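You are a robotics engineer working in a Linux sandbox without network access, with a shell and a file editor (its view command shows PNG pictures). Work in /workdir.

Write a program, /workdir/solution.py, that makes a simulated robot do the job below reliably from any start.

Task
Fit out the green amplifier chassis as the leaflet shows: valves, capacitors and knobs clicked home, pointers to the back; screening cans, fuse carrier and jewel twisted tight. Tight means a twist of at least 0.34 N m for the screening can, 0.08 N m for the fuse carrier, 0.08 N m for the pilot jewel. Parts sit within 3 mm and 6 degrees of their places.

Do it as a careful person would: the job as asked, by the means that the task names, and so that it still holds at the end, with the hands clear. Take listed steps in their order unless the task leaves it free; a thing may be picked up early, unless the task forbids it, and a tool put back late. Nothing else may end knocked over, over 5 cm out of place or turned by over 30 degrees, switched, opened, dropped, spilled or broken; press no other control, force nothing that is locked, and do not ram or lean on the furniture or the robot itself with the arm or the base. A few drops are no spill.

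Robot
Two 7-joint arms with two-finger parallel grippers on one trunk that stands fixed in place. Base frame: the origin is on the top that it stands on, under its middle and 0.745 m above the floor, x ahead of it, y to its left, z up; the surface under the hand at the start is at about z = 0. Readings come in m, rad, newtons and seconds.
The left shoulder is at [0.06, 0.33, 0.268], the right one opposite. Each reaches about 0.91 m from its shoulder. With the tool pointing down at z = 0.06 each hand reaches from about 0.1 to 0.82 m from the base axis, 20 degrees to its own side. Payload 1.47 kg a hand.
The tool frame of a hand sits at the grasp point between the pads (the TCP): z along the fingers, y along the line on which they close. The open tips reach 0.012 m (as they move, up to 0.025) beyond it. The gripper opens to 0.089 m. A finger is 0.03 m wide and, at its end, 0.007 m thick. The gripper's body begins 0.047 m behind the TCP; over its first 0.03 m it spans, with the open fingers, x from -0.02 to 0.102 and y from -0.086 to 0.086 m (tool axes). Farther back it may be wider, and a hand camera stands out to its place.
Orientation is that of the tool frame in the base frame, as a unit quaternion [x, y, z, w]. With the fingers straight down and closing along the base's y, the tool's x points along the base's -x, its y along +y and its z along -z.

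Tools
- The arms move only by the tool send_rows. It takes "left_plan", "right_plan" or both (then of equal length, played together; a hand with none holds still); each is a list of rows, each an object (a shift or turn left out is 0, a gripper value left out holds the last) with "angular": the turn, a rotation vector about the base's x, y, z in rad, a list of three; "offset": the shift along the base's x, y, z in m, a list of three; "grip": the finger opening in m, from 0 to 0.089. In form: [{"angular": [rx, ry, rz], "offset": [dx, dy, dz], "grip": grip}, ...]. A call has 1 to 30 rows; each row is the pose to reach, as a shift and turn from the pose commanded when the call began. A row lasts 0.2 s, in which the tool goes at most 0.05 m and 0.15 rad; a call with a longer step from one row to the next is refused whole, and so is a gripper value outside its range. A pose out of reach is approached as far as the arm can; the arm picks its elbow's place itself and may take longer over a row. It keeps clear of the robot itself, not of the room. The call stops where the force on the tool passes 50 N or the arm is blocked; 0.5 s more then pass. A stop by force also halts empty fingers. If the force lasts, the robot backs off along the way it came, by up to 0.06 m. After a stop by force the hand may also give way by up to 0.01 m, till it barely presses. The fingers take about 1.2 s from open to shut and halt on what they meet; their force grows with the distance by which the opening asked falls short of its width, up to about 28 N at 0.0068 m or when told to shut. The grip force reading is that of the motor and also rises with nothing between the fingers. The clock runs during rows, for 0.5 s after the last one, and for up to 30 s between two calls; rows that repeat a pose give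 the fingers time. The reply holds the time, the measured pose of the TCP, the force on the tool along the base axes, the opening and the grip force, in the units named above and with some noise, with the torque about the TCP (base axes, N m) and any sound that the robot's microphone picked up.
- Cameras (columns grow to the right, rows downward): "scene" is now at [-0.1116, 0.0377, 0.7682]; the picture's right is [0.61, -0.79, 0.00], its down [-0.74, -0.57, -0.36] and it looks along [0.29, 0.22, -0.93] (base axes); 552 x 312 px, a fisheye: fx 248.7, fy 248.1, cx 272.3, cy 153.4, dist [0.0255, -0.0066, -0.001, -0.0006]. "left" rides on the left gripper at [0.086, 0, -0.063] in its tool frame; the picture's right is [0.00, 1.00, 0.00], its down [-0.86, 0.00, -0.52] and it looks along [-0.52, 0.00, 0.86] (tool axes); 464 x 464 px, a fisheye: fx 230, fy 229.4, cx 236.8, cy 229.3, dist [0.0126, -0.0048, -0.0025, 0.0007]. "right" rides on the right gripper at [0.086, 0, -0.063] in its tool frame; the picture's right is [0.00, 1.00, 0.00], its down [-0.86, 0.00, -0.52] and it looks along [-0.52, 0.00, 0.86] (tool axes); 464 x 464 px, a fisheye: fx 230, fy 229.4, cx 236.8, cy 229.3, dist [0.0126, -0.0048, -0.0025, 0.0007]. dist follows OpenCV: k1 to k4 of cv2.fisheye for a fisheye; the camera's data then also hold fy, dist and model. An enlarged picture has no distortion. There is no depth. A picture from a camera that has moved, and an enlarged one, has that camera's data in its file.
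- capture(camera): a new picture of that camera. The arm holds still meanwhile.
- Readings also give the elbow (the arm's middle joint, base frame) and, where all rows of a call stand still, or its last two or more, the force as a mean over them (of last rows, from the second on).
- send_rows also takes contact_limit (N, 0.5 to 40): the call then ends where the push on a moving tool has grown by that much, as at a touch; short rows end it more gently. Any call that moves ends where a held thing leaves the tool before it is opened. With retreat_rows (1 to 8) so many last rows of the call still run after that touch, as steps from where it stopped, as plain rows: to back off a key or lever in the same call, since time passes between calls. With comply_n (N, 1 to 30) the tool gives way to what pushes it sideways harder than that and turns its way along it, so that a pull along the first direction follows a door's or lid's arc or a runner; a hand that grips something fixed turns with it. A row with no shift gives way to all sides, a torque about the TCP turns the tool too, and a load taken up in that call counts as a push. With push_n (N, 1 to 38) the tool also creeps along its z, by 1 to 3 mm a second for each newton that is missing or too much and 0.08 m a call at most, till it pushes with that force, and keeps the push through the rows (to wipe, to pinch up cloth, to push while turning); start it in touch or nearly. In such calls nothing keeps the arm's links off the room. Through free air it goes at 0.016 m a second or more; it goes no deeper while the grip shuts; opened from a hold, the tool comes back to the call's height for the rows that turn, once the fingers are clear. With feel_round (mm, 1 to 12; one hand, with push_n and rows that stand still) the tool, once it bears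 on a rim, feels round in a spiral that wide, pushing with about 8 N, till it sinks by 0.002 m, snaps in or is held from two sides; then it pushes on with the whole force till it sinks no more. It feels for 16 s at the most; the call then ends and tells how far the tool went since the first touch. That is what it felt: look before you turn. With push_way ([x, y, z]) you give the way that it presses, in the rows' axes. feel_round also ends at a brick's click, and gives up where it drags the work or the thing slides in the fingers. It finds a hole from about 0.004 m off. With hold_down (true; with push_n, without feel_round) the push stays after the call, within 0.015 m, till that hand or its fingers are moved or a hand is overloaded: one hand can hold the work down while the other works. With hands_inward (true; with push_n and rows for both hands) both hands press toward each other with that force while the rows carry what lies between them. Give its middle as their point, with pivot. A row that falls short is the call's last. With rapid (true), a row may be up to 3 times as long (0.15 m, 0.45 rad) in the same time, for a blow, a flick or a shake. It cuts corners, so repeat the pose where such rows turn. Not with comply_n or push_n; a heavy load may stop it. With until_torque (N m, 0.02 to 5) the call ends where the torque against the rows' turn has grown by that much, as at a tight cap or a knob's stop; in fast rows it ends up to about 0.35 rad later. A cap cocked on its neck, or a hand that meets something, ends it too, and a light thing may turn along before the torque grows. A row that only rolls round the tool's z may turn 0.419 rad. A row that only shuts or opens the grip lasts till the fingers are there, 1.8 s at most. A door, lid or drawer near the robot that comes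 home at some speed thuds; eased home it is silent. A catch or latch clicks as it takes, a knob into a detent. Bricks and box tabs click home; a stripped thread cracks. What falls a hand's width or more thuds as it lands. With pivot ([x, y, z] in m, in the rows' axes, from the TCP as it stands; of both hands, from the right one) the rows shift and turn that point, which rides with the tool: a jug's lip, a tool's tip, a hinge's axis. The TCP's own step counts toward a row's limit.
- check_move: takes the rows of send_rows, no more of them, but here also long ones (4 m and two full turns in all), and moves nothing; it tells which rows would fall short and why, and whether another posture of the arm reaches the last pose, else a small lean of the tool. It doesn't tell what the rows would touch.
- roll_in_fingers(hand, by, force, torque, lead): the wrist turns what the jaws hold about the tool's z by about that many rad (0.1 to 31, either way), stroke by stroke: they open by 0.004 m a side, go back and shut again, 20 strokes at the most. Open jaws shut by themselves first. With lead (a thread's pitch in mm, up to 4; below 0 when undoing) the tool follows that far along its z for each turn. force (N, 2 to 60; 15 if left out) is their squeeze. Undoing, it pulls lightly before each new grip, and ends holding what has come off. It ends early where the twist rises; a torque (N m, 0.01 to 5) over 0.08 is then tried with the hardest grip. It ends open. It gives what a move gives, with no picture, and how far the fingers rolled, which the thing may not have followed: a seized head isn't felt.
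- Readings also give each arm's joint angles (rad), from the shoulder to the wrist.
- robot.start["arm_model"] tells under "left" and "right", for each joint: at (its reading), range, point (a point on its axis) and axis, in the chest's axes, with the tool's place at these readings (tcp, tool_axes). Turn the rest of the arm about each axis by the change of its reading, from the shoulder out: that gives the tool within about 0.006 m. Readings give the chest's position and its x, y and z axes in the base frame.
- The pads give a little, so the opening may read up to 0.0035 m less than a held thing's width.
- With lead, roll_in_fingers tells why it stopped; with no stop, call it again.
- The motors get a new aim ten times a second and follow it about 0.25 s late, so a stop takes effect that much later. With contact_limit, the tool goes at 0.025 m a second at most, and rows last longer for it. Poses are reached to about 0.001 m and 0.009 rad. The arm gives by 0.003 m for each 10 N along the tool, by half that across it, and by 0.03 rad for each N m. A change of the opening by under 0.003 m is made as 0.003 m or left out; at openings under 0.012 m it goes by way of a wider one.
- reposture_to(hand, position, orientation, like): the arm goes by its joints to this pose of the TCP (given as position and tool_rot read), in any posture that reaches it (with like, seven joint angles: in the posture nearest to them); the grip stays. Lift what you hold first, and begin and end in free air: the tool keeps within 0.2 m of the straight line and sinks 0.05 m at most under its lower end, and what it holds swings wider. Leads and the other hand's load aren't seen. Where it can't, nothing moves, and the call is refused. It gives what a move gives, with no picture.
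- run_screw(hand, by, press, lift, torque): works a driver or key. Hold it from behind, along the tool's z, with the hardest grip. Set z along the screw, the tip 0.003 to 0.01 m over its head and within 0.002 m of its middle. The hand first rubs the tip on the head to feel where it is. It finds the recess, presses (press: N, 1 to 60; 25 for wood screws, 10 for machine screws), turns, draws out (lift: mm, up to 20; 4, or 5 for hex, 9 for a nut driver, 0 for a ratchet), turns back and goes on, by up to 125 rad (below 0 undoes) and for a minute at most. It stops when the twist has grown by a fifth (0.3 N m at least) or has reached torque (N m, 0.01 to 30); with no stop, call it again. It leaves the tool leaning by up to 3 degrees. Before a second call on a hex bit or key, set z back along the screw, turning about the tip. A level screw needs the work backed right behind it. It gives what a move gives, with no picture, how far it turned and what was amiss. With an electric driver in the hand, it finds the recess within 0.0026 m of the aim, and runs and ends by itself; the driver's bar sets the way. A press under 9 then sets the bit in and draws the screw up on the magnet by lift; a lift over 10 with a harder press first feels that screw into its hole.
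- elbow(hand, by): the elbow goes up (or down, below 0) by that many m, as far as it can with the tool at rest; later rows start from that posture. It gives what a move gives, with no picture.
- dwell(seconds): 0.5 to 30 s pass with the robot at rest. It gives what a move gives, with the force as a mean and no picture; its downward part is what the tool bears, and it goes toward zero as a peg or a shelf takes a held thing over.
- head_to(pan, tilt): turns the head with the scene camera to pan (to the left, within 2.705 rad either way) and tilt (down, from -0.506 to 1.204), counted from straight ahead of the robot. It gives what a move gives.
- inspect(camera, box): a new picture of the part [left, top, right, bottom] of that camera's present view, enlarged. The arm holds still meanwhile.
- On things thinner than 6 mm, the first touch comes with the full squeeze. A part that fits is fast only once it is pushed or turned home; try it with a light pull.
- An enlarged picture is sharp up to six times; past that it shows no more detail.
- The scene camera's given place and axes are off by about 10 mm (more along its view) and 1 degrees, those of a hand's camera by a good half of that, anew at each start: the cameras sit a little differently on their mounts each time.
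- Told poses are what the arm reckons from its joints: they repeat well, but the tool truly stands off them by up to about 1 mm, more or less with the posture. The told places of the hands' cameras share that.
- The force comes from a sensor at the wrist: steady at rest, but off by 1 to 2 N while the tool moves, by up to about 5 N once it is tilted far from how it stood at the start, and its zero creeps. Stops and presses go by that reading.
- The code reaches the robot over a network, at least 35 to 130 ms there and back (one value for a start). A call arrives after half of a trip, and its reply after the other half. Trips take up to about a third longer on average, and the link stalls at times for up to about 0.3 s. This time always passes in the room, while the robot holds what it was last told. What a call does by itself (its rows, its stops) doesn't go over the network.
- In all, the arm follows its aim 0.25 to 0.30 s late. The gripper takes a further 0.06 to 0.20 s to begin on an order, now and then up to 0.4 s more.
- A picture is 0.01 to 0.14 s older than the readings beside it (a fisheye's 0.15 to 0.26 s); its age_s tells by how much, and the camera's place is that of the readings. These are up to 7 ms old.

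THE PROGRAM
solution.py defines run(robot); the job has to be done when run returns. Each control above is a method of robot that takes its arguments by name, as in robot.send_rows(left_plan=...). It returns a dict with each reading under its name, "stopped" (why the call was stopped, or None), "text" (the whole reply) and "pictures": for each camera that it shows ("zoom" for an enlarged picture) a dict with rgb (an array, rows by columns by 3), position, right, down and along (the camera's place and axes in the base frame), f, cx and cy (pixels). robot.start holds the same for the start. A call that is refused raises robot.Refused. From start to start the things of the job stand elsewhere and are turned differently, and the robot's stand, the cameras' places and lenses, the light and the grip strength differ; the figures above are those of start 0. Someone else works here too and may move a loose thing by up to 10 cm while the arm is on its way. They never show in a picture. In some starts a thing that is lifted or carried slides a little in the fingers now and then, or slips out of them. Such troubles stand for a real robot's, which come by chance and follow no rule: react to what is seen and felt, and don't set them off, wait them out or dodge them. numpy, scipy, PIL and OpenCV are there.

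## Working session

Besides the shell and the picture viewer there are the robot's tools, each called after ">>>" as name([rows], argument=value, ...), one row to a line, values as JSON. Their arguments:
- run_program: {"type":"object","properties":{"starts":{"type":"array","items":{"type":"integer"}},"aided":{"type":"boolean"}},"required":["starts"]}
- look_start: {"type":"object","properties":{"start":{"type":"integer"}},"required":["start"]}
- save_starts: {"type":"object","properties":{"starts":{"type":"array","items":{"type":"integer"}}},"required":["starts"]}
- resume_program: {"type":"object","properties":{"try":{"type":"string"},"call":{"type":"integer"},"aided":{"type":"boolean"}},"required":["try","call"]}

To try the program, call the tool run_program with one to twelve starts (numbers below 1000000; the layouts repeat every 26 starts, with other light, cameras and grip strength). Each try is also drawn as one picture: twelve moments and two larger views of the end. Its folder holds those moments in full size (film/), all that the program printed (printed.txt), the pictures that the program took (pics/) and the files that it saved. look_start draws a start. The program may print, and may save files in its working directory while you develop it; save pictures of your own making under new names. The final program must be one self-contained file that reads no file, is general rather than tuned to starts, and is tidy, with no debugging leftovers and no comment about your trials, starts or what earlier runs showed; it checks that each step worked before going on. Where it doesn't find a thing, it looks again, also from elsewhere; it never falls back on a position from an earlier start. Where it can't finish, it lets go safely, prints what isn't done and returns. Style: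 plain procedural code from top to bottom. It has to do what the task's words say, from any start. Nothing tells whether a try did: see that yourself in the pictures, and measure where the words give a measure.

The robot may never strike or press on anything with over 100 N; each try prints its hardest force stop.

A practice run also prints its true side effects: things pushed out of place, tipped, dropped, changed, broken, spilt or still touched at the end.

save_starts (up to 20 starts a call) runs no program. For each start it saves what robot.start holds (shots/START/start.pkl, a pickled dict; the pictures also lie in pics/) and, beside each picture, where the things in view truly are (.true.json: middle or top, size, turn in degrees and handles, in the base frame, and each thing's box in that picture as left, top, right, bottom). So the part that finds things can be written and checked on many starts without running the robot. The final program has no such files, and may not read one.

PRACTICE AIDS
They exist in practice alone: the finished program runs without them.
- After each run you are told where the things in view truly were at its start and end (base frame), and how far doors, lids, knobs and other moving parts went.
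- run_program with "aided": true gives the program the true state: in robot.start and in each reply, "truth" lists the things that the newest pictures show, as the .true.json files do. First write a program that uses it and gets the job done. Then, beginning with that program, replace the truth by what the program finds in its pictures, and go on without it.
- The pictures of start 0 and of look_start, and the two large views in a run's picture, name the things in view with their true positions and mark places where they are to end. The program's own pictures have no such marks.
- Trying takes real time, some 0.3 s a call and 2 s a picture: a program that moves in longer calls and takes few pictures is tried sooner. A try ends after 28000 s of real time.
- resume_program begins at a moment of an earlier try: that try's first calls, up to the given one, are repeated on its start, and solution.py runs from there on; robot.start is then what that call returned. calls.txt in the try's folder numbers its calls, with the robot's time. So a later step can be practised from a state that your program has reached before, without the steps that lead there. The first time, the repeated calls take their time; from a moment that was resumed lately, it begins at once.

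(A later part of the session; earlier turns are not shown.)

```bash
cd /workdir; python3 dev/odd.py 036_start29 | grep -v '^tw' | grep -v 'stroke turned' | cut -c1-170 | head -120
```

```text
== 036_start29
167 x:knob [-271 22 38]
221 STOCK {'knob': 4, 'jewel': 1, 'fuse': 1, 'capacitor': 2, 'small valve': 3, 'can': 3, 'footed valve': 3} unsure ['capacitor'] cpu 117
358 fuse pick failed [3.16 0.92 9.92] [-0.1, 0.0, 0.1]
402 capa lift aside [4 4 0] room -8.8 gain 4.2
443 capa travel failed 0 no way [0.31 0.24 0.48 2.29 0.57 1.2 -1.06] [2.59 0.79 -0.7 1.9 -0.41 1.29 1.92]
443 capa travel failed 1 no way [0.31 0.24 0.48 2.29 0.57 1.2 -1.06] [2.59 0.79 -0.7 1.9 -0.41 1.29 1.92]
444 capa SWING left dq 1.89 err 3.12 [0 0.3 -0.4]
459 capa travel failed 0 no way [3.04 1.27 -1.32 2.09 0.22 1.12 1.31] [0.13 -0.27 0.16 2.79 -0.28 0.1 -2.72]
459 capa travel failed 1 no way [3.04 1.27 -1.32 2.09 0.22 1.12 1.31] [0.13 -0.27 0.16 2.79 -0.28 0.1 -2.72]
459 capa travel failed 2 no way [3.04 1.27 -1.32 2.09 0.22 1.12 1.31] [0.13 -0.27 0.16 2.79 -0.28 0.1 -2.72]
459 capa INSERT FAILED
459 capa travel failed 0 no way [3.04 1.27 -1.32 2.09 0.22 1.12 1.31] [1.65 0.05 -0.48 2.5 0.99 0.62 1.13]
459 capa travel failed 1 no way [3.04 1.27 -1.32 2.09 0.22 1.12 1.31] [1.65 0.05 -0.48 2.5 0.99 0.62 1.13]
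459 capa travel failed 2 no way [3.04 1.27 -1.32 2.09 0.22 1.12 1.31] [1.65 0.05 -0.48 2.5 0.99 0.62 1.13]
459 capa travel failed 0 no way [3.04 1.27 -1.32 2.09 0.22 1.12 1.31] [1.22 0.16 -0.12 2.33 0.76 0.85 0.93]
459 capa travel failed 1 no way [3.04 1.27 -1.32 2.09 0.22 1.12 1.31] [1.22 0.16 -0.12 2.33 0.76 0.85 0.93]
459 capa travel failed 2 no way [3.04 1.27 -1.32 2.09 0.22 1.12 1.31] [1.22 0.16 -0.12 2.33 0.76 0.85 0.93]
459 capa travel failed 0 no way [3.04 1.27 -1.32 2.09 0.22 1.12 1.31] [1.28 0.29 -0.18 2.13 0.6 1.07 0.72]
459 capa travel failed 1 no way [3.04 1.27 -1.32 2.09 0.22 1.12 1.31] [1.28 0.29 -0.18 2.13 0.6 1.07 0.72]
459 capa travel failed 2 no way [3.04 1.27 -1.32 2.09 0.22 1.12 1.31] [1.28 0.29 -0.18 2.13 0.6 1.07 0.72]
470 capa travel failed 0 no way [3.03 1.27 -1.32 2.09 0.23 1.13 1.31] [0.73 -0.47 -0.27 2.62 -0.28 0.93 1.18]
470 capa travel failed 1 no way [3.03 1.27 -1.32 2.09 0.23 1.13 1.31] [0.73 -0.47 -0.27 2.62 -0.28 0.93 1.18]
470 capa travel failed 2 no way [3.03 1.27 -1.32 2.09 0.23 1.13 1.31] [0.73 -0.47 -0.27 2.62 -0.28 0.93 1.18]
470 capa travel failed 0 no way [3.03 1.27 -1.32 2.09 0.23 1.13 1.31] [0.99 -0.28 -0.48 2.43 -0.3 0.98 1.76]
470 capa travel failed 1 no way [3.03 1.27 -1.32 2.09 0.23 1.13 1.31] [0.99 -0.28 -0.48 2.43 -0.3 0.98 1.76]
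470 capa travel failed 2 no way [3.03 1.27 -1.32 2.09 0.23 1.13 1.31] [0.99 -0.28 -0.48 2.43 -0.3 0.98 1.76]
470 capa travel failed 0 no way [3.03 1.27 -1.32 2.09 0.23 1.13 1.31] [0.63 -0.63 -0.32 2.73 -0.29 0.92 0.54]
470 capa travel failed 1 no way [3.03 1.27 -1.32 2.09 0.23 1.13 1.31] [0.63 -0.63 -0.32 2.73 -0.29 0.92 0.54]
470 capa travel failed 2 no way [3.03 1.27 -1.32 2.09 0.23 1.13 1.31] [0.63 -0.63 -0.32 2.73 -0.29 0.92 0.54]
470 capa travel failed 0 no way [3.03 1.27 -1.32 2.09 0.23 1.13 1.31] [0.45 -0.63 -0.34 2.74 -0.2 0.91 -0.22]
470 capa travel failed 1 no way [3.03 1.27 -1.32 2.09 0.23 1.13 1.31] [0.45 -0.63 -0.34 2.74 -0.2 0.91 -0.22]
470 capa travel failed 2 no way [3.03 1.27 -1.32 2.09 0.23 1.13 1.31] [0.45 -0.63 -0.34 2.74 -0.2 0.91 -0.22]
470 capa travel failed 0 no way [3.03 1.27 -1.32 2.09 0.23 1.13 1.31] [0.42 -0.49 -0.44 2.62 -0.13 0.91 -0.93]
470 capa travel failed 1 no way [3.03 1.27 -1.32 2.09 0.23 1.13 1.31] [0.42 -0.49 -0.44 2.62 -0.13 0.91 -0.93]
470 capa travel failed 2 no way [3.03 1.27 -1.32 2.09 0.23 1.13 1.31] [0.42 -0.49 -0.44 2.62 -0.13 0.91 -0.93]
470 capa CHASSIS 0 0 False
470 capa travel failed 0 no way [3.03 1.27 -1.32 2.09 0.23 1.13 1.31] [1.37 -0.27 -0.18 2.67 0.07 0.66 -0.93]
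470 capa travel failed 1 no way [3.03 1.27 -1.32 2.09 0.23 1.13 1.31] [1.37 -0.27 -0.18 2.67 0.07 0.66 -0.93]
470 capa travel failed 2 no way [3.03 1.27 -1.32 2.09 0.23 1.13 1.31] [1.37 -0.27 -0.18 2.67 0.07 0.66 -0.93]
470 capa travel failed 0 no way [3.03 1.27 -1.32 2.09 0.23 1.13 1.31] [1.34 -0.1 -0.21 2.48 0.15 0.75 -1.57]
470 capa travel failed 1 no way [3.03 1.27 -1.32 2.09 0.23 1.13 1.31] [1.34 -0.1 -0.21 2.48 0.15 0.75 -1.57]
470 capa travel failed 2 no way [3.03 1.27 -1.32 2.09 0.23 1.13 1.31] [1.34 -0.1 -0.21 2.48 0.15 0.75 -1.57]
470 capa travel failed 0 no way [3.03 1.27 -1.32 2.09 0.23 1.13 1.31] [0.77 0.36 0.59 1.94 -0.19 1.02 -2.72]
470 capa travel failed 1 no way [3.03 1.27 -1.32 2.09 0.23 1.13 1.31] [0.77 0.36 0.59 1.94 -0.19 1.02 -2.72]
470 capa travel failed 2 no way [3.03 1.27 -1.32 2.09 0.23 1.13 1.31] [0.77 0.36 0.59 1.94 -0.19 1.02 -2.72]
470 capa travel failed 0 no way [3.03 1.27 -1.32 2.09 0.23 1.13 1.31] [0.33 0.78 1.48 2.09 -0.92 1.26 2.79]
470 capa travel failed 1 no way [3.03 1.27 -1.32 2.09 0.23 1.13 1.31] [0.33 0.78 1.48 2.09 -0.92 1.26 2.79]
470 capa travel failed 2 no way [3.03 1.27 -1.32 2.09 0.23 1.13 1.31] [0.33 0.78 1.48 2.09 -0.92 1.26 2.79]
470 capa travel failed 0 no way [3.03 1.27 -1.32 2.09 0.23 1.13 1.31] [0.26 0.6 1.55 2.04 -0.72 1.28 2.66]
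470 capa travel failed 1 no way [3.03 1.27 -1.32 2.09 0.23 1.13 1.31] [0.26 0.6 1.55 2.04 -0.72 1.28 2.66]
470 capa travel failed 2 no way [3.03 1.27 -1.32 2.09 0.23 1.13 1.31] [0.26 0.6 1.55 2.04 -0.72 1.28 2.66]
470 capa travel failed 0 no way [3.03 1.27 -1.32 2.09 0.23 1.13 1.31] [1.08 0.09 -0.1 2.25 0.64 1.26 0.16]
470 capa travel failed 1 no way [3.03 1.27 -1.32 2.09 0.23 1.13 1.31] [1.08 0.09 -0.1 2.25 0.64 1.26 0.16]
470 capa travel failed 2 no way [3.03 1.27 -1.32 2.09 0.23 1.13 1.31] [1.08 0.09 -0.1 2.25 0.64 1.26 0.16]
470 capa travel failed 0 no way [3.03 1.27 -1.32 2.09 0.23 1.13 1.31] [1.42 0.22 -0.39 2.07 0.67 1.34 0.74]
470 capa travel failed 1 no way [3.03 1.27 -1.32 2.09 0.23 1.13 1.31] [1.42 0.22 -0.39 2.07 0.67 1.34 0.74]
470 capa travel failed 2 no way [3.03 1.27 -1.32 2.09 0.23 1.13 1.31] [1.42 0.22 -0.39 2.07 0.67 1.34 0.74]
470 capa travel failed 0 no way [3.03 1.27 -1.32 2.09 0.23 1.13 1.31] [1.6 0.13 -0.75 2.32 0.72 1.3 -0.54]
470 capa travel failed 1 no way [3.03 1.27 -1.32 2.09 0.23 1.13 1.31] [1.6 0.13 -0.75 2.32 0.72 1.3 -0.54]
470 capa travel failed 2 no way [3.03 1.27 -1.32 2.09 0.23 1.13 1.31] [1.6 0.13 -0.75 2.32 0.72 1.3 -0.54]
470 capa travel failed 0 no way [3.03 1.27 -1.32 2.09 0.23 1.13 1.31] [1.25 0.4 -0.19 1.84 0.64 1.41 1.31]
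470 capa travel failed 1 no way [3.03 1.27 -1.32 2.09 0.23 1.13 1.31] [1.25 0.4 -0.19 1.84 0.64 1.41 1.31]
470 capa travel failed 2 no way [3.03 1.27 -1.32 2.09 0.23 1.13 1.31] [1.25 0.4 -0.19 1.84 0.64 1.41 1.31]
470 capa travel failed 0 no way [3.03 1.27 -1.32 2.09 0.23 1.13 1.31] [1.16 0.24 -0.4 2.27 0.73 1.32 -1.18]
470 capa travel failed 1 no way [3.03 1.27 -1.32 2.09 0.23 1.13 1.31] [1.16 0.24 -0.4 2.27 0.73 1.32 -1.18]
470 capa travel failed 2 no way [3.03 1.27 -1.32 2.09 0.23 1.13 1.31] [1.16 0.24 -0.4 2.27 0.73 1.32 -1.18]
485 capa travel failed 0 no way [1.41 -0.23 -0.23 2.66 1.16 0.48 1.62] [0.81 1.17 1.4 1.79 -1.3 2.08 -0.74]
485 capa travel failed 1 no way [1.41 -0.23 -0.23 2.66 1.16 0.48 1.62] [0.81 1.17 1.4 1.79 -1.3 2.08 -0.74]
485 capa travel failed 2 no way [1.41 -0.23 -0.23 2.66 1.16 0.48 1.62] [0.81 1.17 1.4 1.79 -1.3 2.08 -0.74]
487 capa SWING left dq 1.63 err 0.61 [0 -0.1 0.2]
499 capa travel failed 0 no way [-0.12 -1.26 1.83 2.08 0.21 1.13 1.32] [0.57 0.14 0 2.14 -0.54 1.13 -0.91]
499 capa travel failed 1 no way [-0.12 -1.26 1.83 2.08 0.21 1.13 1.32] [0.57 0.14 0 2.14 -0.54 1.13 -0.91]
499 capa travel failed 2 no way [-0.12 -1.26 1.83 2.08 0.21 1.13 1.32] [0.57 0.14 0 2.14 -0.54 1.13 -0.91]
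499 capa INSERT FAILED
499 capa travel failed 0 no way [-0.12 -1.26 1.83 2.08 0.21 1.13 1.32] [0.94 0.41 0.24 1.95 0.29 1.19 0.62]
499 capa travel failed 1 no way [-0.12 -1.26 1.83 2.08 0.21 1.13 1.32] [0.94 0.41 0.24 1.95 0.29 1.19 0.62]
499 capa travel failed 2 no way [-0.12 -1.26 1.83 2.08 0.21 1.13 1.32] [0.94 0.41 0.24 1.95 0.29 1.19 0.62]
499 capa travel failed 0 no way [-0.12 -1.26 1.83 2.08 0.21 1.13 1.32] [1.16 0.49 0.07 1.79 0.19 1.34 0.36]
499 capa travel failed 1 no way [-0.12 -1.26 1.83 2.08 0.21 1.13 1.32] [1.16 0.49 0.07 1.79 0.19 1.34 0.36]
499 capa travel failed 2 no way [-0.12 -1.26 1.83 2.08 0.21 1.13 1.32] [1.16 0.49 0.07 1.79 0.19 1.34 0.36]
499 capa travel failed 0 no way [-0.12 -1.26 1.83 2.08 0.21 1.13 1.32] [1.19 0.54 0.15 1.71 0 1.41 0.16]
499 capa travel failed 1 no way [-0.12 -1.26 1.83 2.08 0.21 1.13 1.32] [1.19 0.54 0.15 1.71 0 1.41 0.16]
499 capa travel failed 2 no way [-0.12 -1.26 1.83 2.08 0.21 1.13 1.32] [1.19 0.54 0.15 1.71 0 1.41 0.16]
500 capa SWING left dq 0.84 err 0.17 [36 -8.7 -37.6] stopped (left hand): the held thing left the tool; the commanded p
500 capa travel failed 0 2 [0.07 -0.52 2.15 1.82 -0.22 1.14 1.3 ] [-0.54 -0.64 2.34 2.06 -0.52 1.24 1.9 ]
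501 capa SLIPPED at [729 -218 186]
501 capa travel failed 0 no way [0.07 -0.53 2.15 1.84 -0.22 1.14 1.31] [-0.44 -0.48 0.38 2.61 0.35 0.96 -1.31]
502 capa SWING left dq 1.54 err 0.65 [0.2 -0.1 0.4]
503 capa SWING left dq 1.14 err 1.32 [0.3 0.4 0.1]
520 capa CHASSIS 4 24 (array([-0.11, -0.31, 0.05]), np.float64(0.042813706452283856))
528 capa travel failed 0 5 [1.33 -0.55 0.8 2 -0.14 1.75 -0.13] [1.36 0.03 0.87 2.37 -0.16 0.66 0.8 ]
529 capa travel failed 1 1 [1.32 -0.54 0.8 2 -0.14 1.75 -0.13] [1.36 0.03 0.87 2.37 -0.16 0.66 0.8 ]
530 capa travel failed 2 1 [1.32 -0.54 0.8 2 -0.14 1.75 -0.13] [1.36 0.03 0.87 2.37 -0.16 0.66 0.8 ]
531 capa travel failed 0 1 [1.32 -0.54 0.8 2 -0.14 1.75 -0.13] [1.69 0.2 0.63 2.17 -0.32 0.8 1.51]
532 capa travel failed 1 1 [1.32 -0.54 0.8 2 -0.14 1.75 -0.13] [1.69 0.2 0.63 2.17 -0.32 0.8 1.51]
533 capa travel failed 2 1 [1.32 -0.54 0.8 2 -0.14 1.75 -0.13] [1.69 0.2 0.63 2.17 -0.32 0.8 1.51]
534 capa travel failed 0 2 [1.32 -0.54 0.8 2 -0.14 1.75 -0.13] [2.11 0.34 0.21 1.92 -0.23 0.93 1.95]
535 capa travel failed 1 2 [1.32 -0.54 0.8 2 -0.14 1.75 -0.13] [2.11 0.34 0.21 1.92 -0.23 0.93 1.95]
536 capa travel failed 2 2 [1.32 -0.54 0.8 2 -0.14 1.75 -0.13] [2.11 0.34 0.21 1.92 -0.23 0.93 1.95]
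546 capa SWING left dq 1.10 err 3.04 [0.4 0.8 0.5]
551 x:capacitor [722 -205 17]
555 capa SWING left dq 0.50 err 3.03 [0.2 -0.1 0.8]
567 capa SWING left dq 1.25 err 2.23 [0.1 0.3 0.7]
568 capa SWING left dq 2.56 err 1.29 [-0.6 -0.3 0.3]
661 capa survey 68 tiles; leaflet True
749 capa survey 63 tiles; leaflet True
749 capa NO PLAN 0 9
848 capa survey 73 tiles; leaflet True
942 capa survey 69 tiles; leaflet True
942 capa NO PLAN 0 0
1098 x:can [287 109 27] x:can [197 289 15] x:can [172 216 15]
1211 can survey 68 tiles; leaflet True
1225 x:can [-85 -303 15]
1243 can lift aside [0 -6 0] room -6.0 gain 6.0
1324 x:footed valve [-189 -181 23]
```

```bash
cd /workdir/dev/src; cat a_base.py b_arm.py c_world.py d_motion.py
```

```text
"""Fit out the green amplifier chassis.

The program finds the chassis, calibrates the hand cameras on its sockets and surveys the bench.
Then it takes the parts in the leaflet's order: it looks at each from close by, stands it up if it
lies, brings it over its place and pushes or twists it home. All lengths are in metres unless a
table says mm. The bench frame has its origin on the table under the middle of the chassis, x along
the row of sockets towards the small ones and y to the back.
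"""
import cv2
import numpy as np
from scipy.optimize import least_squares
from scipy.sparse.csgraph import dijkstra
from scipy.spatial.transform import Rotation

MM = 0.001
UP = np.array([0.0, 0.0, 1.0])
HANDS = ('left', 'right')
NOW = {}        # the robot and its latest readings
BENCH = {}      # the bench frame and the fixed solids round it
PARTS = []      # the parts as last seen, loose or fitted
HELD = {}       # hand -> the part in it, with its pose in the tool frame
MOUNTS = {}     # hand -> where its camera sits, and the correction to that
DROPPED = set() # the kinds of which a part has slipped or come loose, and so may lie among the fittings
BARRED = []     # tool poses that the arm failed to reach or to work from
TRAIL = []      # the postures that the arms have swung through
RANDOM = np.random.default_rng(1)


# ---------------------------------------------------------------- geometry

def vec(*values):
    return np.array(values, float)


def unit(v):
    return v / np.maximum(np.linalg.norm(v, axis=-1, keepdims=True), 1e-12)


def turn(vector):
    return Rotation.from_rotvec(vector).as_matrix()


def turn_between(start, end):
    return Rotation.from_matrix(end @ start.T).as_rotvec()


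def about_z(angle):
    c, s, o = np.cos(angle), np.sin(angle), np.zeros(np.shape(angle))
    return np.stack([c, -s, o, s, c, o, o, o, o + 1], -1).reshape(np.shape(angle) + (3, 3))


def about_y(angle):
    c, s, o = np.cos(angle), np.sin(angle), np.zeros(np.shape(angle))
    return np.stack([c, o, s, o, o + 1, o, -s, o, c], -1).reshape(np.shape(angle) + (3, 3))


def frame(z, x=(1.0, 0.02, 0.01)):
    """Axes with this z, and with their x as near to the given one as can be."""
    z = unit(np.asarray(z, float))
    x = unit(x - z * np.dot(z, x))
    return np.stack([x, np.cross(z, x), z], -1)


def on_bench(x, y, z):
    """The base-frame point for bench coordinates in mm."""
    return BENCH['origin'] + BENCH['axes'] @ vec(x, y, z) * MM


def in_bench(points):
    return (points - BENCH['origin']) @ BENCH['axes'] / MM


# ---------------------------------------------------------------- the arms

UPPER_ARM, FOREARM, WRIST = vec(0.0525, 0, 0.293), vec(-0.0775, 0, 0.3425), vec(-0.076, 0, 0.2468)
SHOULDER = {'left': vec(0.06, 0.33, 0.268), 'right': vec(0.06, -0.33, 0.268)}
JOINT_SIGN = {'left': vec(-1, 1, -1, 1, -1, 1, -1), 'right': np.ones(7)}
JOINT_LOW = vec(-2.9, -1.9, -2.9, 0.05, -2.9, -1.5, -2.9)
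JOINT_HIGH = vec(2.9, 1.9, 2.9, 3.05, 2.9, 2.4, 2.9)
JOINT_WEIGHT = vec(1, 1, 1, 1, 0.8, 0.8, 0.6)


def forward(hand, joints):
    """Tool position and axes, elbow, wrist and the forearm's direction for one or many postures."""
    q = np.moveaxis(joints * JOINT_SIGN[hand], -1, 0)
    upper = about_z(q[0]) @ about_y(q[1]) @ about_z(q[2])
    fore = upper @ about_y(q[3])
    last = fore @ about_z(q[4]) @ about_y(q[5])
    elbow = SHOULDER[hand] + upper @ UPPER_ARM
    wrist = elbow + fore @ FOREARM
    return wrist + last @ WRIST, last @ about_z(q[6] + np.pi), elbow, wrist, fore[..., 2]


def within_limits(joints):
    return ((joints > JOINT_LOW) & (joints < JOINT_HIGH)).all(-1)


def postures(hand, position, axes, count=90):
    """The postures that reach a tool pose, sampled over the last joint."""
    q7 = np.tile(np.linspace(-2.85, 2.85, count), 2)
    last = axes @ about_z(-q7 - np.pi)
    span = position - last @ WRIST - SHOULDER[hand]
    a, b = np.linalg.norm(UPPER_ARM), np.linalg.norm(FOREARM)
    bend = ((span ** 2).sum(1) - a * a - b * b) / (2 * a * b)
    q4 = np.arccos(bend.clip(-1, 1)) + np.arctan2(*UPPER_ARM[::2]) - np.arctan2(*FOREARM[::2])
    local = about_y(-q4) @ UPPER_ARM + FOREARM
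    u, v = (span * last[:, :, 0]).sum(1), (span * last[:, :, 2]).sum(1)
    share = local[:, 2] / np.hypot(u, v)
    good = (np.abs(bend) < 0.985) & (np.abs(share) < 1)
    angle = np.arctan2(u, v) + np.repeat([1, -1], count) * np.arccos(share.clip(-1, 1))
    z = np.sin(angle)[:, None] * last[:, :, 0] + np.cos(angle)[:, None] * last[:, :, 2]
    x = (span - local[:, 2:] * z) / local[:, :1]
    fore = np.stack([x, np.cross(z, x), z], -1)
    y = np.einsum('nji,nj->ni', fore, last[:, :, 1])
    q5, q6 = np.arctan2(-y[:, 0], y[:, 1]), (2 - angle) % (2 * np.pi) - 2
    upper = fore @ about_y(-q4)
    found = []
    for s in (1, -1):
        q1 = np.arctan2(s * upper[:, 1, 2], s * upper[:, 0, 2])
        q3 = np.arctan2(s * upper[:, 2, 1], -s * upper[:, 2, 0])
        q = np.c_[q1, s * np.arccos(upper[:, 2, 2].clip(-1, 1)), q3, q4, q5, q6, q7] * JOINT_SIGN[hand]
        found.append(q[good & within_limits(q)])
    return np.vstack(found)


def awkwardness(hand, joints):
    """Low for a posture with the elbow up and the joints well inside their ranges."""
    room = np.minimum(joints - JOINT_LOW, JOINT_HIGH - joints)
    return (4 * (0.57 - forward(hand, joints)[2][..., 2]) + 0.15 * joints[..., 2] ** 2
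            + 0.12 * joints[..., 4] ** 2 + 0.05 * joints[..., 0] ** 2 + 2 * (0.2 - room).clip(0).sum(-1))


def follow(hand, joints, position, axes):
    """The posture in which the arm arrives when rows lead it to a pose nearby, or None."""
    for _ in range(25):
        p, r = forward(hand, joints + np.vstack([np.zeros(7), 1e-5 * np.eye(7)]))[:2]
        error = np.r_[position - p[0], 0.3 * turn_between(r[0], axes)]
        if np.linalg.norm(error) < 3e-4:
            return joints if within_limits(joints) else None
        spin = (r[1:] @ r[0].T)[:, [2, 0, 1], [1, 2, 0]]
        slope = np.c_[p[1:] - p[0], 0.3 * spin].T / 1e-5
        step = slope.T @ np.linalg.solve(slope @ slope.T + 1e-4 * np.eye(6), error)
        joints = joints + step * min(1.0, 0.25 / np.abs(step).max())
    return None


def fingertip(gap):
    """How far the fingertips reach beyond the TCP at this opening."""
    return np.sqrt(0.055 ** 2 - (gap / 2 - 0.0089) ** 2) - 0.030


def hand_balls(gap):
    """The gripper as balls (x, y, z, radius) in the tool frame."""
    tip, half = fingertip(gap) / MM, gap / 2 / MM
    balls = [(0, 0, -130, 39), (0, 0, -165, 42), (-44, 0, -100, 24), (88, 0, -83, 27), (55, 0, -112, 14)]
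    for s in (1, -1):
        balls += [(x, s * (half + y), tip, 0) for x in (-15, -5, 5, 15) for y in (0, 6)]
        balls += [(x, s * (half + 3.5), tip - z, 3.5) for x in (-11.5, 11.5) for z in (7, 16, 26, 38)]
        balls += [(x, s * (half + 5.5), tip - z, 5.5) for x in (-4, 4) for z in (14, 25)]
        balls += [(0, s * (half + 10), -20, 11), (0, s * (half + 20), -38, 14), (0, s * (half + 30), -57, 16),
                  (0, s * 32, -70, 24), (0, s * 11, -70, 24), (0, s * 24, -100, 31), (0, s * 40, -165, 18)]
    return np.array(balls) * MM


def arm_balls(hand, joints):
    """The arm from the flange back to the elbow, as centres (..., n, 3) and radii."""
    position, axes, elbow, wrist, along = forward(hand, joints)
    centres = [position - back * axes[..., 2] for back in (0.205, 0.25)]
    centres += [wrist - back * along for back in (0, 0.07, 0.14, 0.21, 0.28)]
    centres += [elbow, elbow + 0.25 * (SHOULDER[hand] - elbow)]
    return np.stack(centres, -2), vec(50, 55, 70, 62, 56, 58, 66, 82, 68) * MM


# ---------------------------------------------------------------- the room

BOARD_TOP = 12
BOXES = {                                   # bench mm: x, y and z from and to
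    'board': (-401, 400, -160, 120, 0, BOARD_TOP),
    'label': (-381, -271, -158, -137, 0, BOARD_TOP + 0.1),
    'chassis': (-160, 160, -85, 85, 0, 62),
    'transformer': (-151, -80, 28, 83, 0, 124),
    'choke': (76, 138, 32, 79, 0, 112),
    'rack': (-322, -200, -105, 92, 0, 27),
    'block': (324, 365, -95, -53, 0, 32),
    'cloth': (-700, -446, -380, -64, 0, 60),
    'back wall': (-900, 1300, 398, 600, 0, 1500),
    'posters': (-900, 1300, 378, 600, 150, 1500),
    'behind the leaflet': (-215, 215, 325, 400, 0, 370),
    'side wall': (-900, -715, -600, 600, 0, 1500),
    'cabinet': (790, 1300, -100, 600, 0, 300),
}
PLACES = {                                  # bench mm: x, y, and the radius and top of the fitting there
    'knob': [(x, -62, 5, 77) for x in (128, 80, 32, -16)],
    'jewel': [(-73, -62, 10, 82)],
    'fuse': [(-129, -62, 9.5, 82)],
    'capacitor': [(-36, 52, 21.5, 80), (19, 52, 21.5, 80)],
    'small valve': [(x, -8, 11.5, 77) for x in (39, 85, 131)],
    'can': [(x, -8, 11.5, 77) for x in (39, 85, 131)],
    'footed valve': [(x, -8, 16.5, 77) for x in (-16, -71, -126)],
}
FITTINGS = {place for places in PLACES.values() for place in places}
BROWN_SOCKET = PLACES['footed valve'][2]


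def box(x0, x1, y0, y1, z0, z1):
    middle = on_bench((x0 + x1) / 2, (y0 + y1) / 2, (z0 + z1) / 2)
    return middle, BENCH['axes'], vec(x1 - x0, y1 - y0, z1 - z0) * MM / 2


def rod(start, end, radius):
    return (start + end) / 2, frame(end - start), vec(radius, np.linalg.norm(end - start) / 2)


def leaflet(x, y, yaw, doubt):
    """The leaning leaflet, shifted and turned from its usual stand, and widened by the doubt in that."""
    axes = about_z(BENCH['yaw'] + yaw) @ turn([-0.51, 0, 0])
    return on_bench(x, 183 + y, 0) + axes @ vec(0, 0, 150) * MM, axes, vec(210 + doubt, 2, 165) * MM


def set_bench(origin, yaw):
    """Lay the fixed solids out round the chassis. A solid is its middle, its axes and its half sizes."""
    BENCH.update(origin=origin, yaw=yaw, axes=about_z(yaw))
    solids = {name: box(*limits) for name, limits in BOXES.items()}
    for x, y, radius, top in FITTINGS:
        solids[x, y, radius, top] = rod(on_bench(x, y, 60), on_bench(x, y, top), radius * MM)
    solids['leaflet'] = leaflet(0, -30, 0, 100)
    solids['pole foot'] = rod(vec(0, 0, 0), vec(0, 0, 0.04), 0.053)
    solids['pole neck'] = rod(vec(0, 0, 0), vec(0, 0, 0.12), 0.042)
    solids['bracket'] = (vec(-0.022, 0.003, 0.115), np.eye(3), vec(0.116, 0.037, 0.022))
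    solids['pole'] = rod(vec(0.01, 0.005, 0.1), vec(-0.03, 0.005, 0.7), 0.035)
    solids['head'] = rod(vec(-0.06, 0, 0.66), vec(-0.06, 0, 0.9), 0.12)
    for hand, top in SHOULDER.items():
        solids[hand, 'foot'] = rod(top * (1, 1, 0), top * (1, 1, 0.06), 0.064)
        solids[hand, 'column'] = rod(top * (1, 1, 0), top, 0.056)
        solids[hand, 'shoulder'] = rod(top - 0.075 * UP, top + 0.07 * UP, 0.103)
    BENCH['solids'] = solids


def distance(points, solid):
    middle, axes, half = solid
    x, y, z = np.abs(axes.T @ (points - middle).T)
    x, y = (x - half[0], y - half[1]) if len(half) == 3 else (np.hypot(x, y) - half[0], -1.0)
    z = z - half[-1]
    outside = np.sqrt(np.maximum(x, 0) ** 2 + np.maximum(y, 0) ** 2 + np.maximum(z, 0) ** 2)
    return outside + np.minimum(np.maximum(np.maximum(x, y), z), 0)


def clearance(centres, radii, solids, far=0.04):
    """The room between sets of balls (..., n, 3) and the table or the solids, up to far."""
    flat = centres.reshape(-1, 3)
    radius = np.broadcast_to(radii, centres.shape[:-1]).ravel()
    room = np.minimum(flat[:, 2] - radius, far)
    low, high = (np.ascontiguousarray(flat.T) + side * (radius + far) for side in (-1, 1))
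    middles, axes, halves = (np.array(values) for values in zip(*[(m, a, (h[0], h[-2], h[-1])) for m, a, h in solids]))
    extents = (np.abs(axes) * halves[:, None]).sum(-1)
    starts, ends = middles - extents, middles + extents
    for k in np.flatnonzero(((low.min(1) < ends) & (high.max(1) > starts)).all(1)):
        near = np.flatnonzero(((low < ends[k, :, None]) & (high > starts[k, :, None])).all(0))
        if len(near):
            room[near] = np.minimum(room[near], distance(flat[near], solids[k]) - radius[near])
    return room.reshape(centres.shape[:-1]).min(-1)


def room_for(positions, axes, balls, solids):
    """The clearance of balls in the tool frame, for tool poses."""
    return clearance(positions[..., None, :] + balls[:, :3] @ np.swapaxes(axes, -1, -2), balls[:, 3], solids, 0.015)


def obstacles(hand, but=()):
    """All that this hand must keep clear of, the other arm included."""
    other = HANDS[hand == 'left']
    position, axes, elbow, wrist, _ = forward(other, joints_of(other))
    solids = [solid for name, solid in BENCH['solids'].items() if not any(name is b or name == b for b in but)]
    solids += [rod(position + 0.03 * axes[:, 2], position - 0.3 * axes[:, 2], 0.11),
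               rod(wrist, elbow, 0.11), rod(elbow, SHOULDER[other], 0.085)]
    return solids + [solid for part in PARTS if not any(part is b for b in but) for solid in part_solids(part)]


def all_balls(hand, joints, balls):
    """The balls at the tool and then those of the arm, for postures (n, 7): centres and radii."""
    position, axes = forward(hand, joints)[:2]
    on_arm, radii = arm_balls(hand, joints)
    at_tool = position[:, None] + balls[:, :3] @ axes.transpose(0, 2, 1)
    return np.concatenate([at_tool, on_arm], 1), np.r_[balls[:, 3], radii]


def arm_room(hand, joints, balls, solids):
    """The clearance of the arm and of the balls at its tool, from the solids and from the upper arm."""
    centres, radii = all_balls(hand, joints, balls)
    outer, upper = centres[:, :-6] - SHOULDER[hand], centres[:, -2:-1] - SHOULDER[hand]
    share = ((outer * upper).sum(-1) / (upper ** 2).sum(-1)).clip(0, 1)
    own = np.linalg.norm(outer - share[..., None] * upper, axis=-1) - radii[:-6] - 0.065
    return np.minimum(clearance(centres, radii, solids), own.min(-1))


# ---------------------------------------------------------------- motion

PARKED = {'left': vec(-1.5, -0.2, 0, 1.9, 0, 1.4, 1.5), 'right': vec(0.2, -0.95, 0, 1.95, 0, 2.14, -1.9)}


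def call(name, **arguments):
    """Call the robot and keep its readings. A hard knock casts doubt on where the chassis stands, and a pop
    tells that the fitted part nearest to an empty hand has come out of its seat."""
    reply = getattr(NOW['robot'], name)(**arguments)
    NOW.update(reply)
    if 'passed its limit' in (reply.get('stopped') or ''):
        BENCH['doubted'] = True
    if 'pop' in heard(reply) and fitted_parts() and not HELD:
        part = min(fitted_parts(), key=lambda part: min(np.linalg.norm(part['at'] - pose_of(h)[0]) for h in HANDS))
        part.update(fitted=None, examined=False, done=False)
        DROPPED.add(part['kind'])
    return reply


def heard(reply):
    return ' '.join(line for line in reply['text'].splitlines() if line.startswith('heard'))


def fitted_parts():
    return [part for part in PARTS if part.get('fitted')]


def joints_of(hand):
    return np.array(NOW[hand + '_joint angles'], float)


def pose_of(hand):
    return np.array(NOW[hand + '_position'], float), Rotation.from_quat(NOW[hand + '_tool_rot']).as_matrix()


def gap_of(hand):
    return NOW[hand + '_finger_gap']


def send(hand, rows, **options):
    return call('send_rows', **{hand + '_plan': rows}, **options)


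def set_grip(hand, gap):
    return send(hand, [{'grip': float(gap)}])


def slide(hand, position, axes=None, step=0.035, **options):
    """Move the tool along a straight line. True if it got there."""
    while True:
        here, now = pose_of(hand)
        shift, spin = position - here, np.zeros(3) if axes is None else turn_between(now, axes)
        count = max(1, int(np.ceil(max(np.linalg.norm(shift) / step, np.linalg.norm(spin) / 0.13))))
        rows = [{'offset': (shift * k / count).tolist(), 'angular': (spin * k / count).tolist()}
                for k in range(1, min(count, 30) + 1)]
        stopped = send(hand, rows, **options)['stopped']
        if stopped or count <= 30 or np.linalg.norm(pose_of(hand)[0] - here) < 0.01:
            return apart(pose_of(hand), (position, now if axes is None else axes)) < 0.003


def apart(one, other):
    """How far two tool poses are from each other, a radian counting as 5 cm."""
    return np.linalg.norm(one[0] - other[0]) + 0.05 * np.linalg.norm(turn_between(one[1], other[1]))


def tool_balls(hand):
    """The gripper as it is now, with the part that it holds."""
    balls = hand_balls(gap_of(hand))
    return np.vstack([balls, part_balls(HELD[hand])]) if hand in HELD else balls


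def swing_is_clear(hand, start, end, balls, solids, margins):
    """Whether the straight way in joint space is clear, and stays near the tool's straight line."""
    share = np.linspace(0, 1, int(np.abs(end - start).max() / 0.035) + 3)[:, None]
    joints = start + share * (end - start)
    way = forward(hand, joints)[0]
    if np.linalg.norm(way - way[0] - share * (way[-1] - way[0]), axis=1).max() > 0.15:
        return False
    if way[:, 2].min() < min(way[0, 2], way[-1, 2]) - 0.035:
        return False
    gone = [np.linalg.norm(way - way[k], axis=1) + 0.1 * np.abs(joints - joints[k]).max(1) for k in (0, -1)]
    needed = np.minimum(0.02, np.minimum(margins[0] + 0.1 * gone[0], margins[1] + 0.1 * gone[1]) - 0.003)
    return bool((arm_room(hand, joints, balls, solids) > needed).all())


def handy_postures(hand, start, goal):
    """Postures that are likely to help on the way: the last ones used, ones lifted off both ends, and
    upright ones in between."""
    found = TRAIL[-6:]
    for joints in (start, goal):
        position, axes = forward(hand, joints)[:2]
        inward = unit(SHOULDER[hand] - position) * (1, 1, 0)
        for shift in (0.07 * UP, 0.16 * UP, 0.1 * UP + 0.08 * inward, 0.1 * UP - 0.1 * inward, -0.1 * axes[:, 2]):
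            found.append(follow(hand, joints, position + shift, axes))
    for share in (0, 0.25, 0.5, 0.75, 1):
        q = start + share * (goal - start)
        found += [vec(q[0] + q[2], lean, 0, bend, 0, np.pi - lean - bend, q[6])
                  for lean, bend in ((-0.1, 2.0), (-0.4, 2.1), (0.2, 1.6))]
        found += list(q + (0, -0.2, 0, -0.2, 0, 0, 0) + 0.4 * RANDOM.standard_normal((6, 7)))
    return [q for q in found if q is not None and within_limits(q)]


def explore(hand, start, goal, balls, solids):
    """Postures that link two ends by short, clear swings, found by growing a random tree from each."""
    def strayed(joints):
        x, y, z = in_bench(forward(hand, joints)[0])
        return max(-300 - y, abs(x) - 550, z - 550, 0)

    def grow(tree, target):
        near, margin, way = min(tree, key=lambda node: (((node[0] - target) * JOINT_WEIGHT) ** 2).sum())
        while np.abs(target - near).max() > 1e-6:
            q = near + (target - near) * min(1, 0.3 / np.abs(target - near).max())
            room = arm_room(hand, q[None], balls, solids)[0]
            if (room < min(0.012, margin) or strayed(q) > max(strayed(start), strayed(goal)) + 50
                    or not swing_is_clear(hand, near, q, balls, solids, (margin, room))):
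                return near, way, False
            near, margin, way = q, room, way + [q]
            tree.append((near, margin, way))
        return near, way, True

    trees = [[(q, arm_room(hand, q[None], balls, solids)[0], [q])] for q in (start, goal)]
    for k in range(600):
        one, other = trees[k % 2], trees[1 - k % 2]
        target = one[RANDOM.integers(len(one))][0] + 0.5 * RANDOM.standard_normal(7)
        tip, way, _ = grow(one, target.clip(JOINT_LOW + 0.02, JOINT_HIGH - 0.02))
        _, rest, met = grow(other, tip)
        if met:
            return way[1:] + rest[1:-1]
    return []


def shortest_way(hand, nodes, balls, solids, least):
    """The shortest chain of clear swings from the first posture to the second, by way of those of the
    others that have the least room; or None."""
    nodes = np.array(nodes)
    room = arm_room(hand, nodes, balls, solids)
    keep = np.r_[True, True, room[2:] > least]
    nodes, room = nodes[keep], room[keep]
    change = np.abs(nodes[:, None] - nodes) * JOINT_WEIGHT
    cost, checked = change.max(-1) + 0.15 * change.sum(-1) + 0.6, set()
    for _ in range(250 if least > 0 else 2000):
        total, before = dijkstra(cost, indices=1, return_predecessors=True)
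        if not np.isfinite(total[0]):
            break
        way = [0]
        while way[-1] != 1:
            way.append(before[way[-1]])
        for a, b in zip(way, way[1:]):
            if (a, b) not in checked and not swing_is_clear(hand, nodes[a], nodes[b], balls, solids, room[[a, b]]):
                cost[a, b] = cost[b, a] = 0
                break
            checked.add((a, b))
        else:
            return list(nodes[way[1:]])
    return None


def find_way(hand, start, goal, balls, solids):
    """Postures to pass through on the way to the goal, the goal being the last; None if there is no way.
    A solid that is very near at either end counts as smaller, so that the others keep their margin."""
    centres, radii = all_balls(hand, np.array([start, goal]), balls)
    rooms = [(distance(centres.reshape(-1, 3), solid) - np.tile(radii, 2)).min() for solid in solids]
    solids = [(middle, axes, half - max(0, 0.009 - room)) for (middle, axes, half), room in zip(solids, rooms)]
    return (shortest_way(hand, [start, goal] + handy_postures(hand, start, goal), balls, solids, 0.012)
            or shortest_way(hand, [start, goal] + explore(hand, start, goal, balls, solids), balls, solids, -1))


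def swing(hand, joints, pose=None, halvings=4):
    """Move by the joints. A swing that the robot refuses is made in halves, and a short one by rows."""
    position, axes = pose or forward(hand, joints)[:2]
    TRAIL.append(joints)
    try:
        return not call('reposture_to', hand=hand, position=position.tolist(), like=joints.tolist(),
                        orientation=Rotation.from_matrix(axes).as_quat().tolist())['stopped']
    except NOW['robot'].Refused:
        start = joints_of(hand)
    if halvings and np.abs(joints - start).max() > 0.2:
        return swing(hand, (start + joints) / 2, None, halvings - 1) and swing(hand, joints, pose, halvings - 1)
    return apart(pose_of(hand), (position, axes)) < 0.1 and slide(hand, position, axes, step=0.02, contact_limit=10)


def withdraw(hand, wanted):
    """If these balls at the tool stand close to something, slide it straight out to where they have more room."""
    (position, axes), balls, solids = pose_of(hand), tool_balls(hand), obstacles(hand)
    least, cramped, options = room_for(position, axes, balls, solids), room_for(position, axes, wanted, solids), []
    for direction in (UP, unit(UP - axes[:, 2]), -axes[:, 2]) if cramped < 0.01 else ():
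        for length in (0.015, 0.03, 0.045, 0.065):
            way = position + np.linspace(0, length, 8)[:, None] * direction
            joints = follow(hand, joints_of(hand), way[-1], axes)
            if joints is not None and room_for(way, axes, balls, solids).min() > min(least, 0.01) - 0.0015:
                options.append((min(0.013, arm_room(hand, joints[None], wanted, solids)[0]) - 0.02 * length, way[-1]))
    room, goal = max(options, key=lambda option: option[0], default=(-1, None))
    if room > cramped:
        slide(hand, goal, axes, step=0.015)


def travel(hand, goal, pose=None):
    """Take the arm through free air to a posture, and to the exact tool pose if one is given."""
    gap = gap_of(hand)
    for effort in range(3):
        withdraw(hand, tool_balls(hand))
        way = find_way(hand, joints_of(hand), goal, tool_balls(hand), obstacles(hand))
        if way is not None and all(swing(hand, q) for q in way[:-1]) and swing(hand, goal, pose):
            return True
        dbg('  travel failed', effort, 'no way' if way is None else len(way), joints_of(hand).round(2), goal.round(2))
        if gap_of(hand) < gap - 0.005:
            break
    return False


def take_turn(hand):
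    """Park the other arm, so that this one has the bench to itself."""
    other = HANDS[hand == 'left']
    if np.linalg.norm(pose_of(other)[0] - forward(other, PARKED[other])[0]) > 0.02:
        travel(other, PARKED[other])


def best_posture(hand, position, axes, balls, solids, margin, near=None):
    """The easiest clear posture for a tool pose, with its cost; (None, inf) if there is none."""
    options = postures(hand, position, axes)
    if len(options):
        cost = awkwardness(hand, options)
        if near is not None:
            cost = cost + 0.3 * (np.abs(options - near) * JOINT_WEIGHT).max(1)
        order = np.argsort(cost)
        order = np.r_[order[:4], order[4:40:3]]
        room = arm_room(hand, options[order], balls, solids)
        cost = np.where(room > margin, cost[order] - 15 * room + 60 * (0.028 - room).clip(0), np.inf)
        if cost.min() < 5:
            return options[order[cost.argmin()]], cost.min()
    return None, np.inf
```

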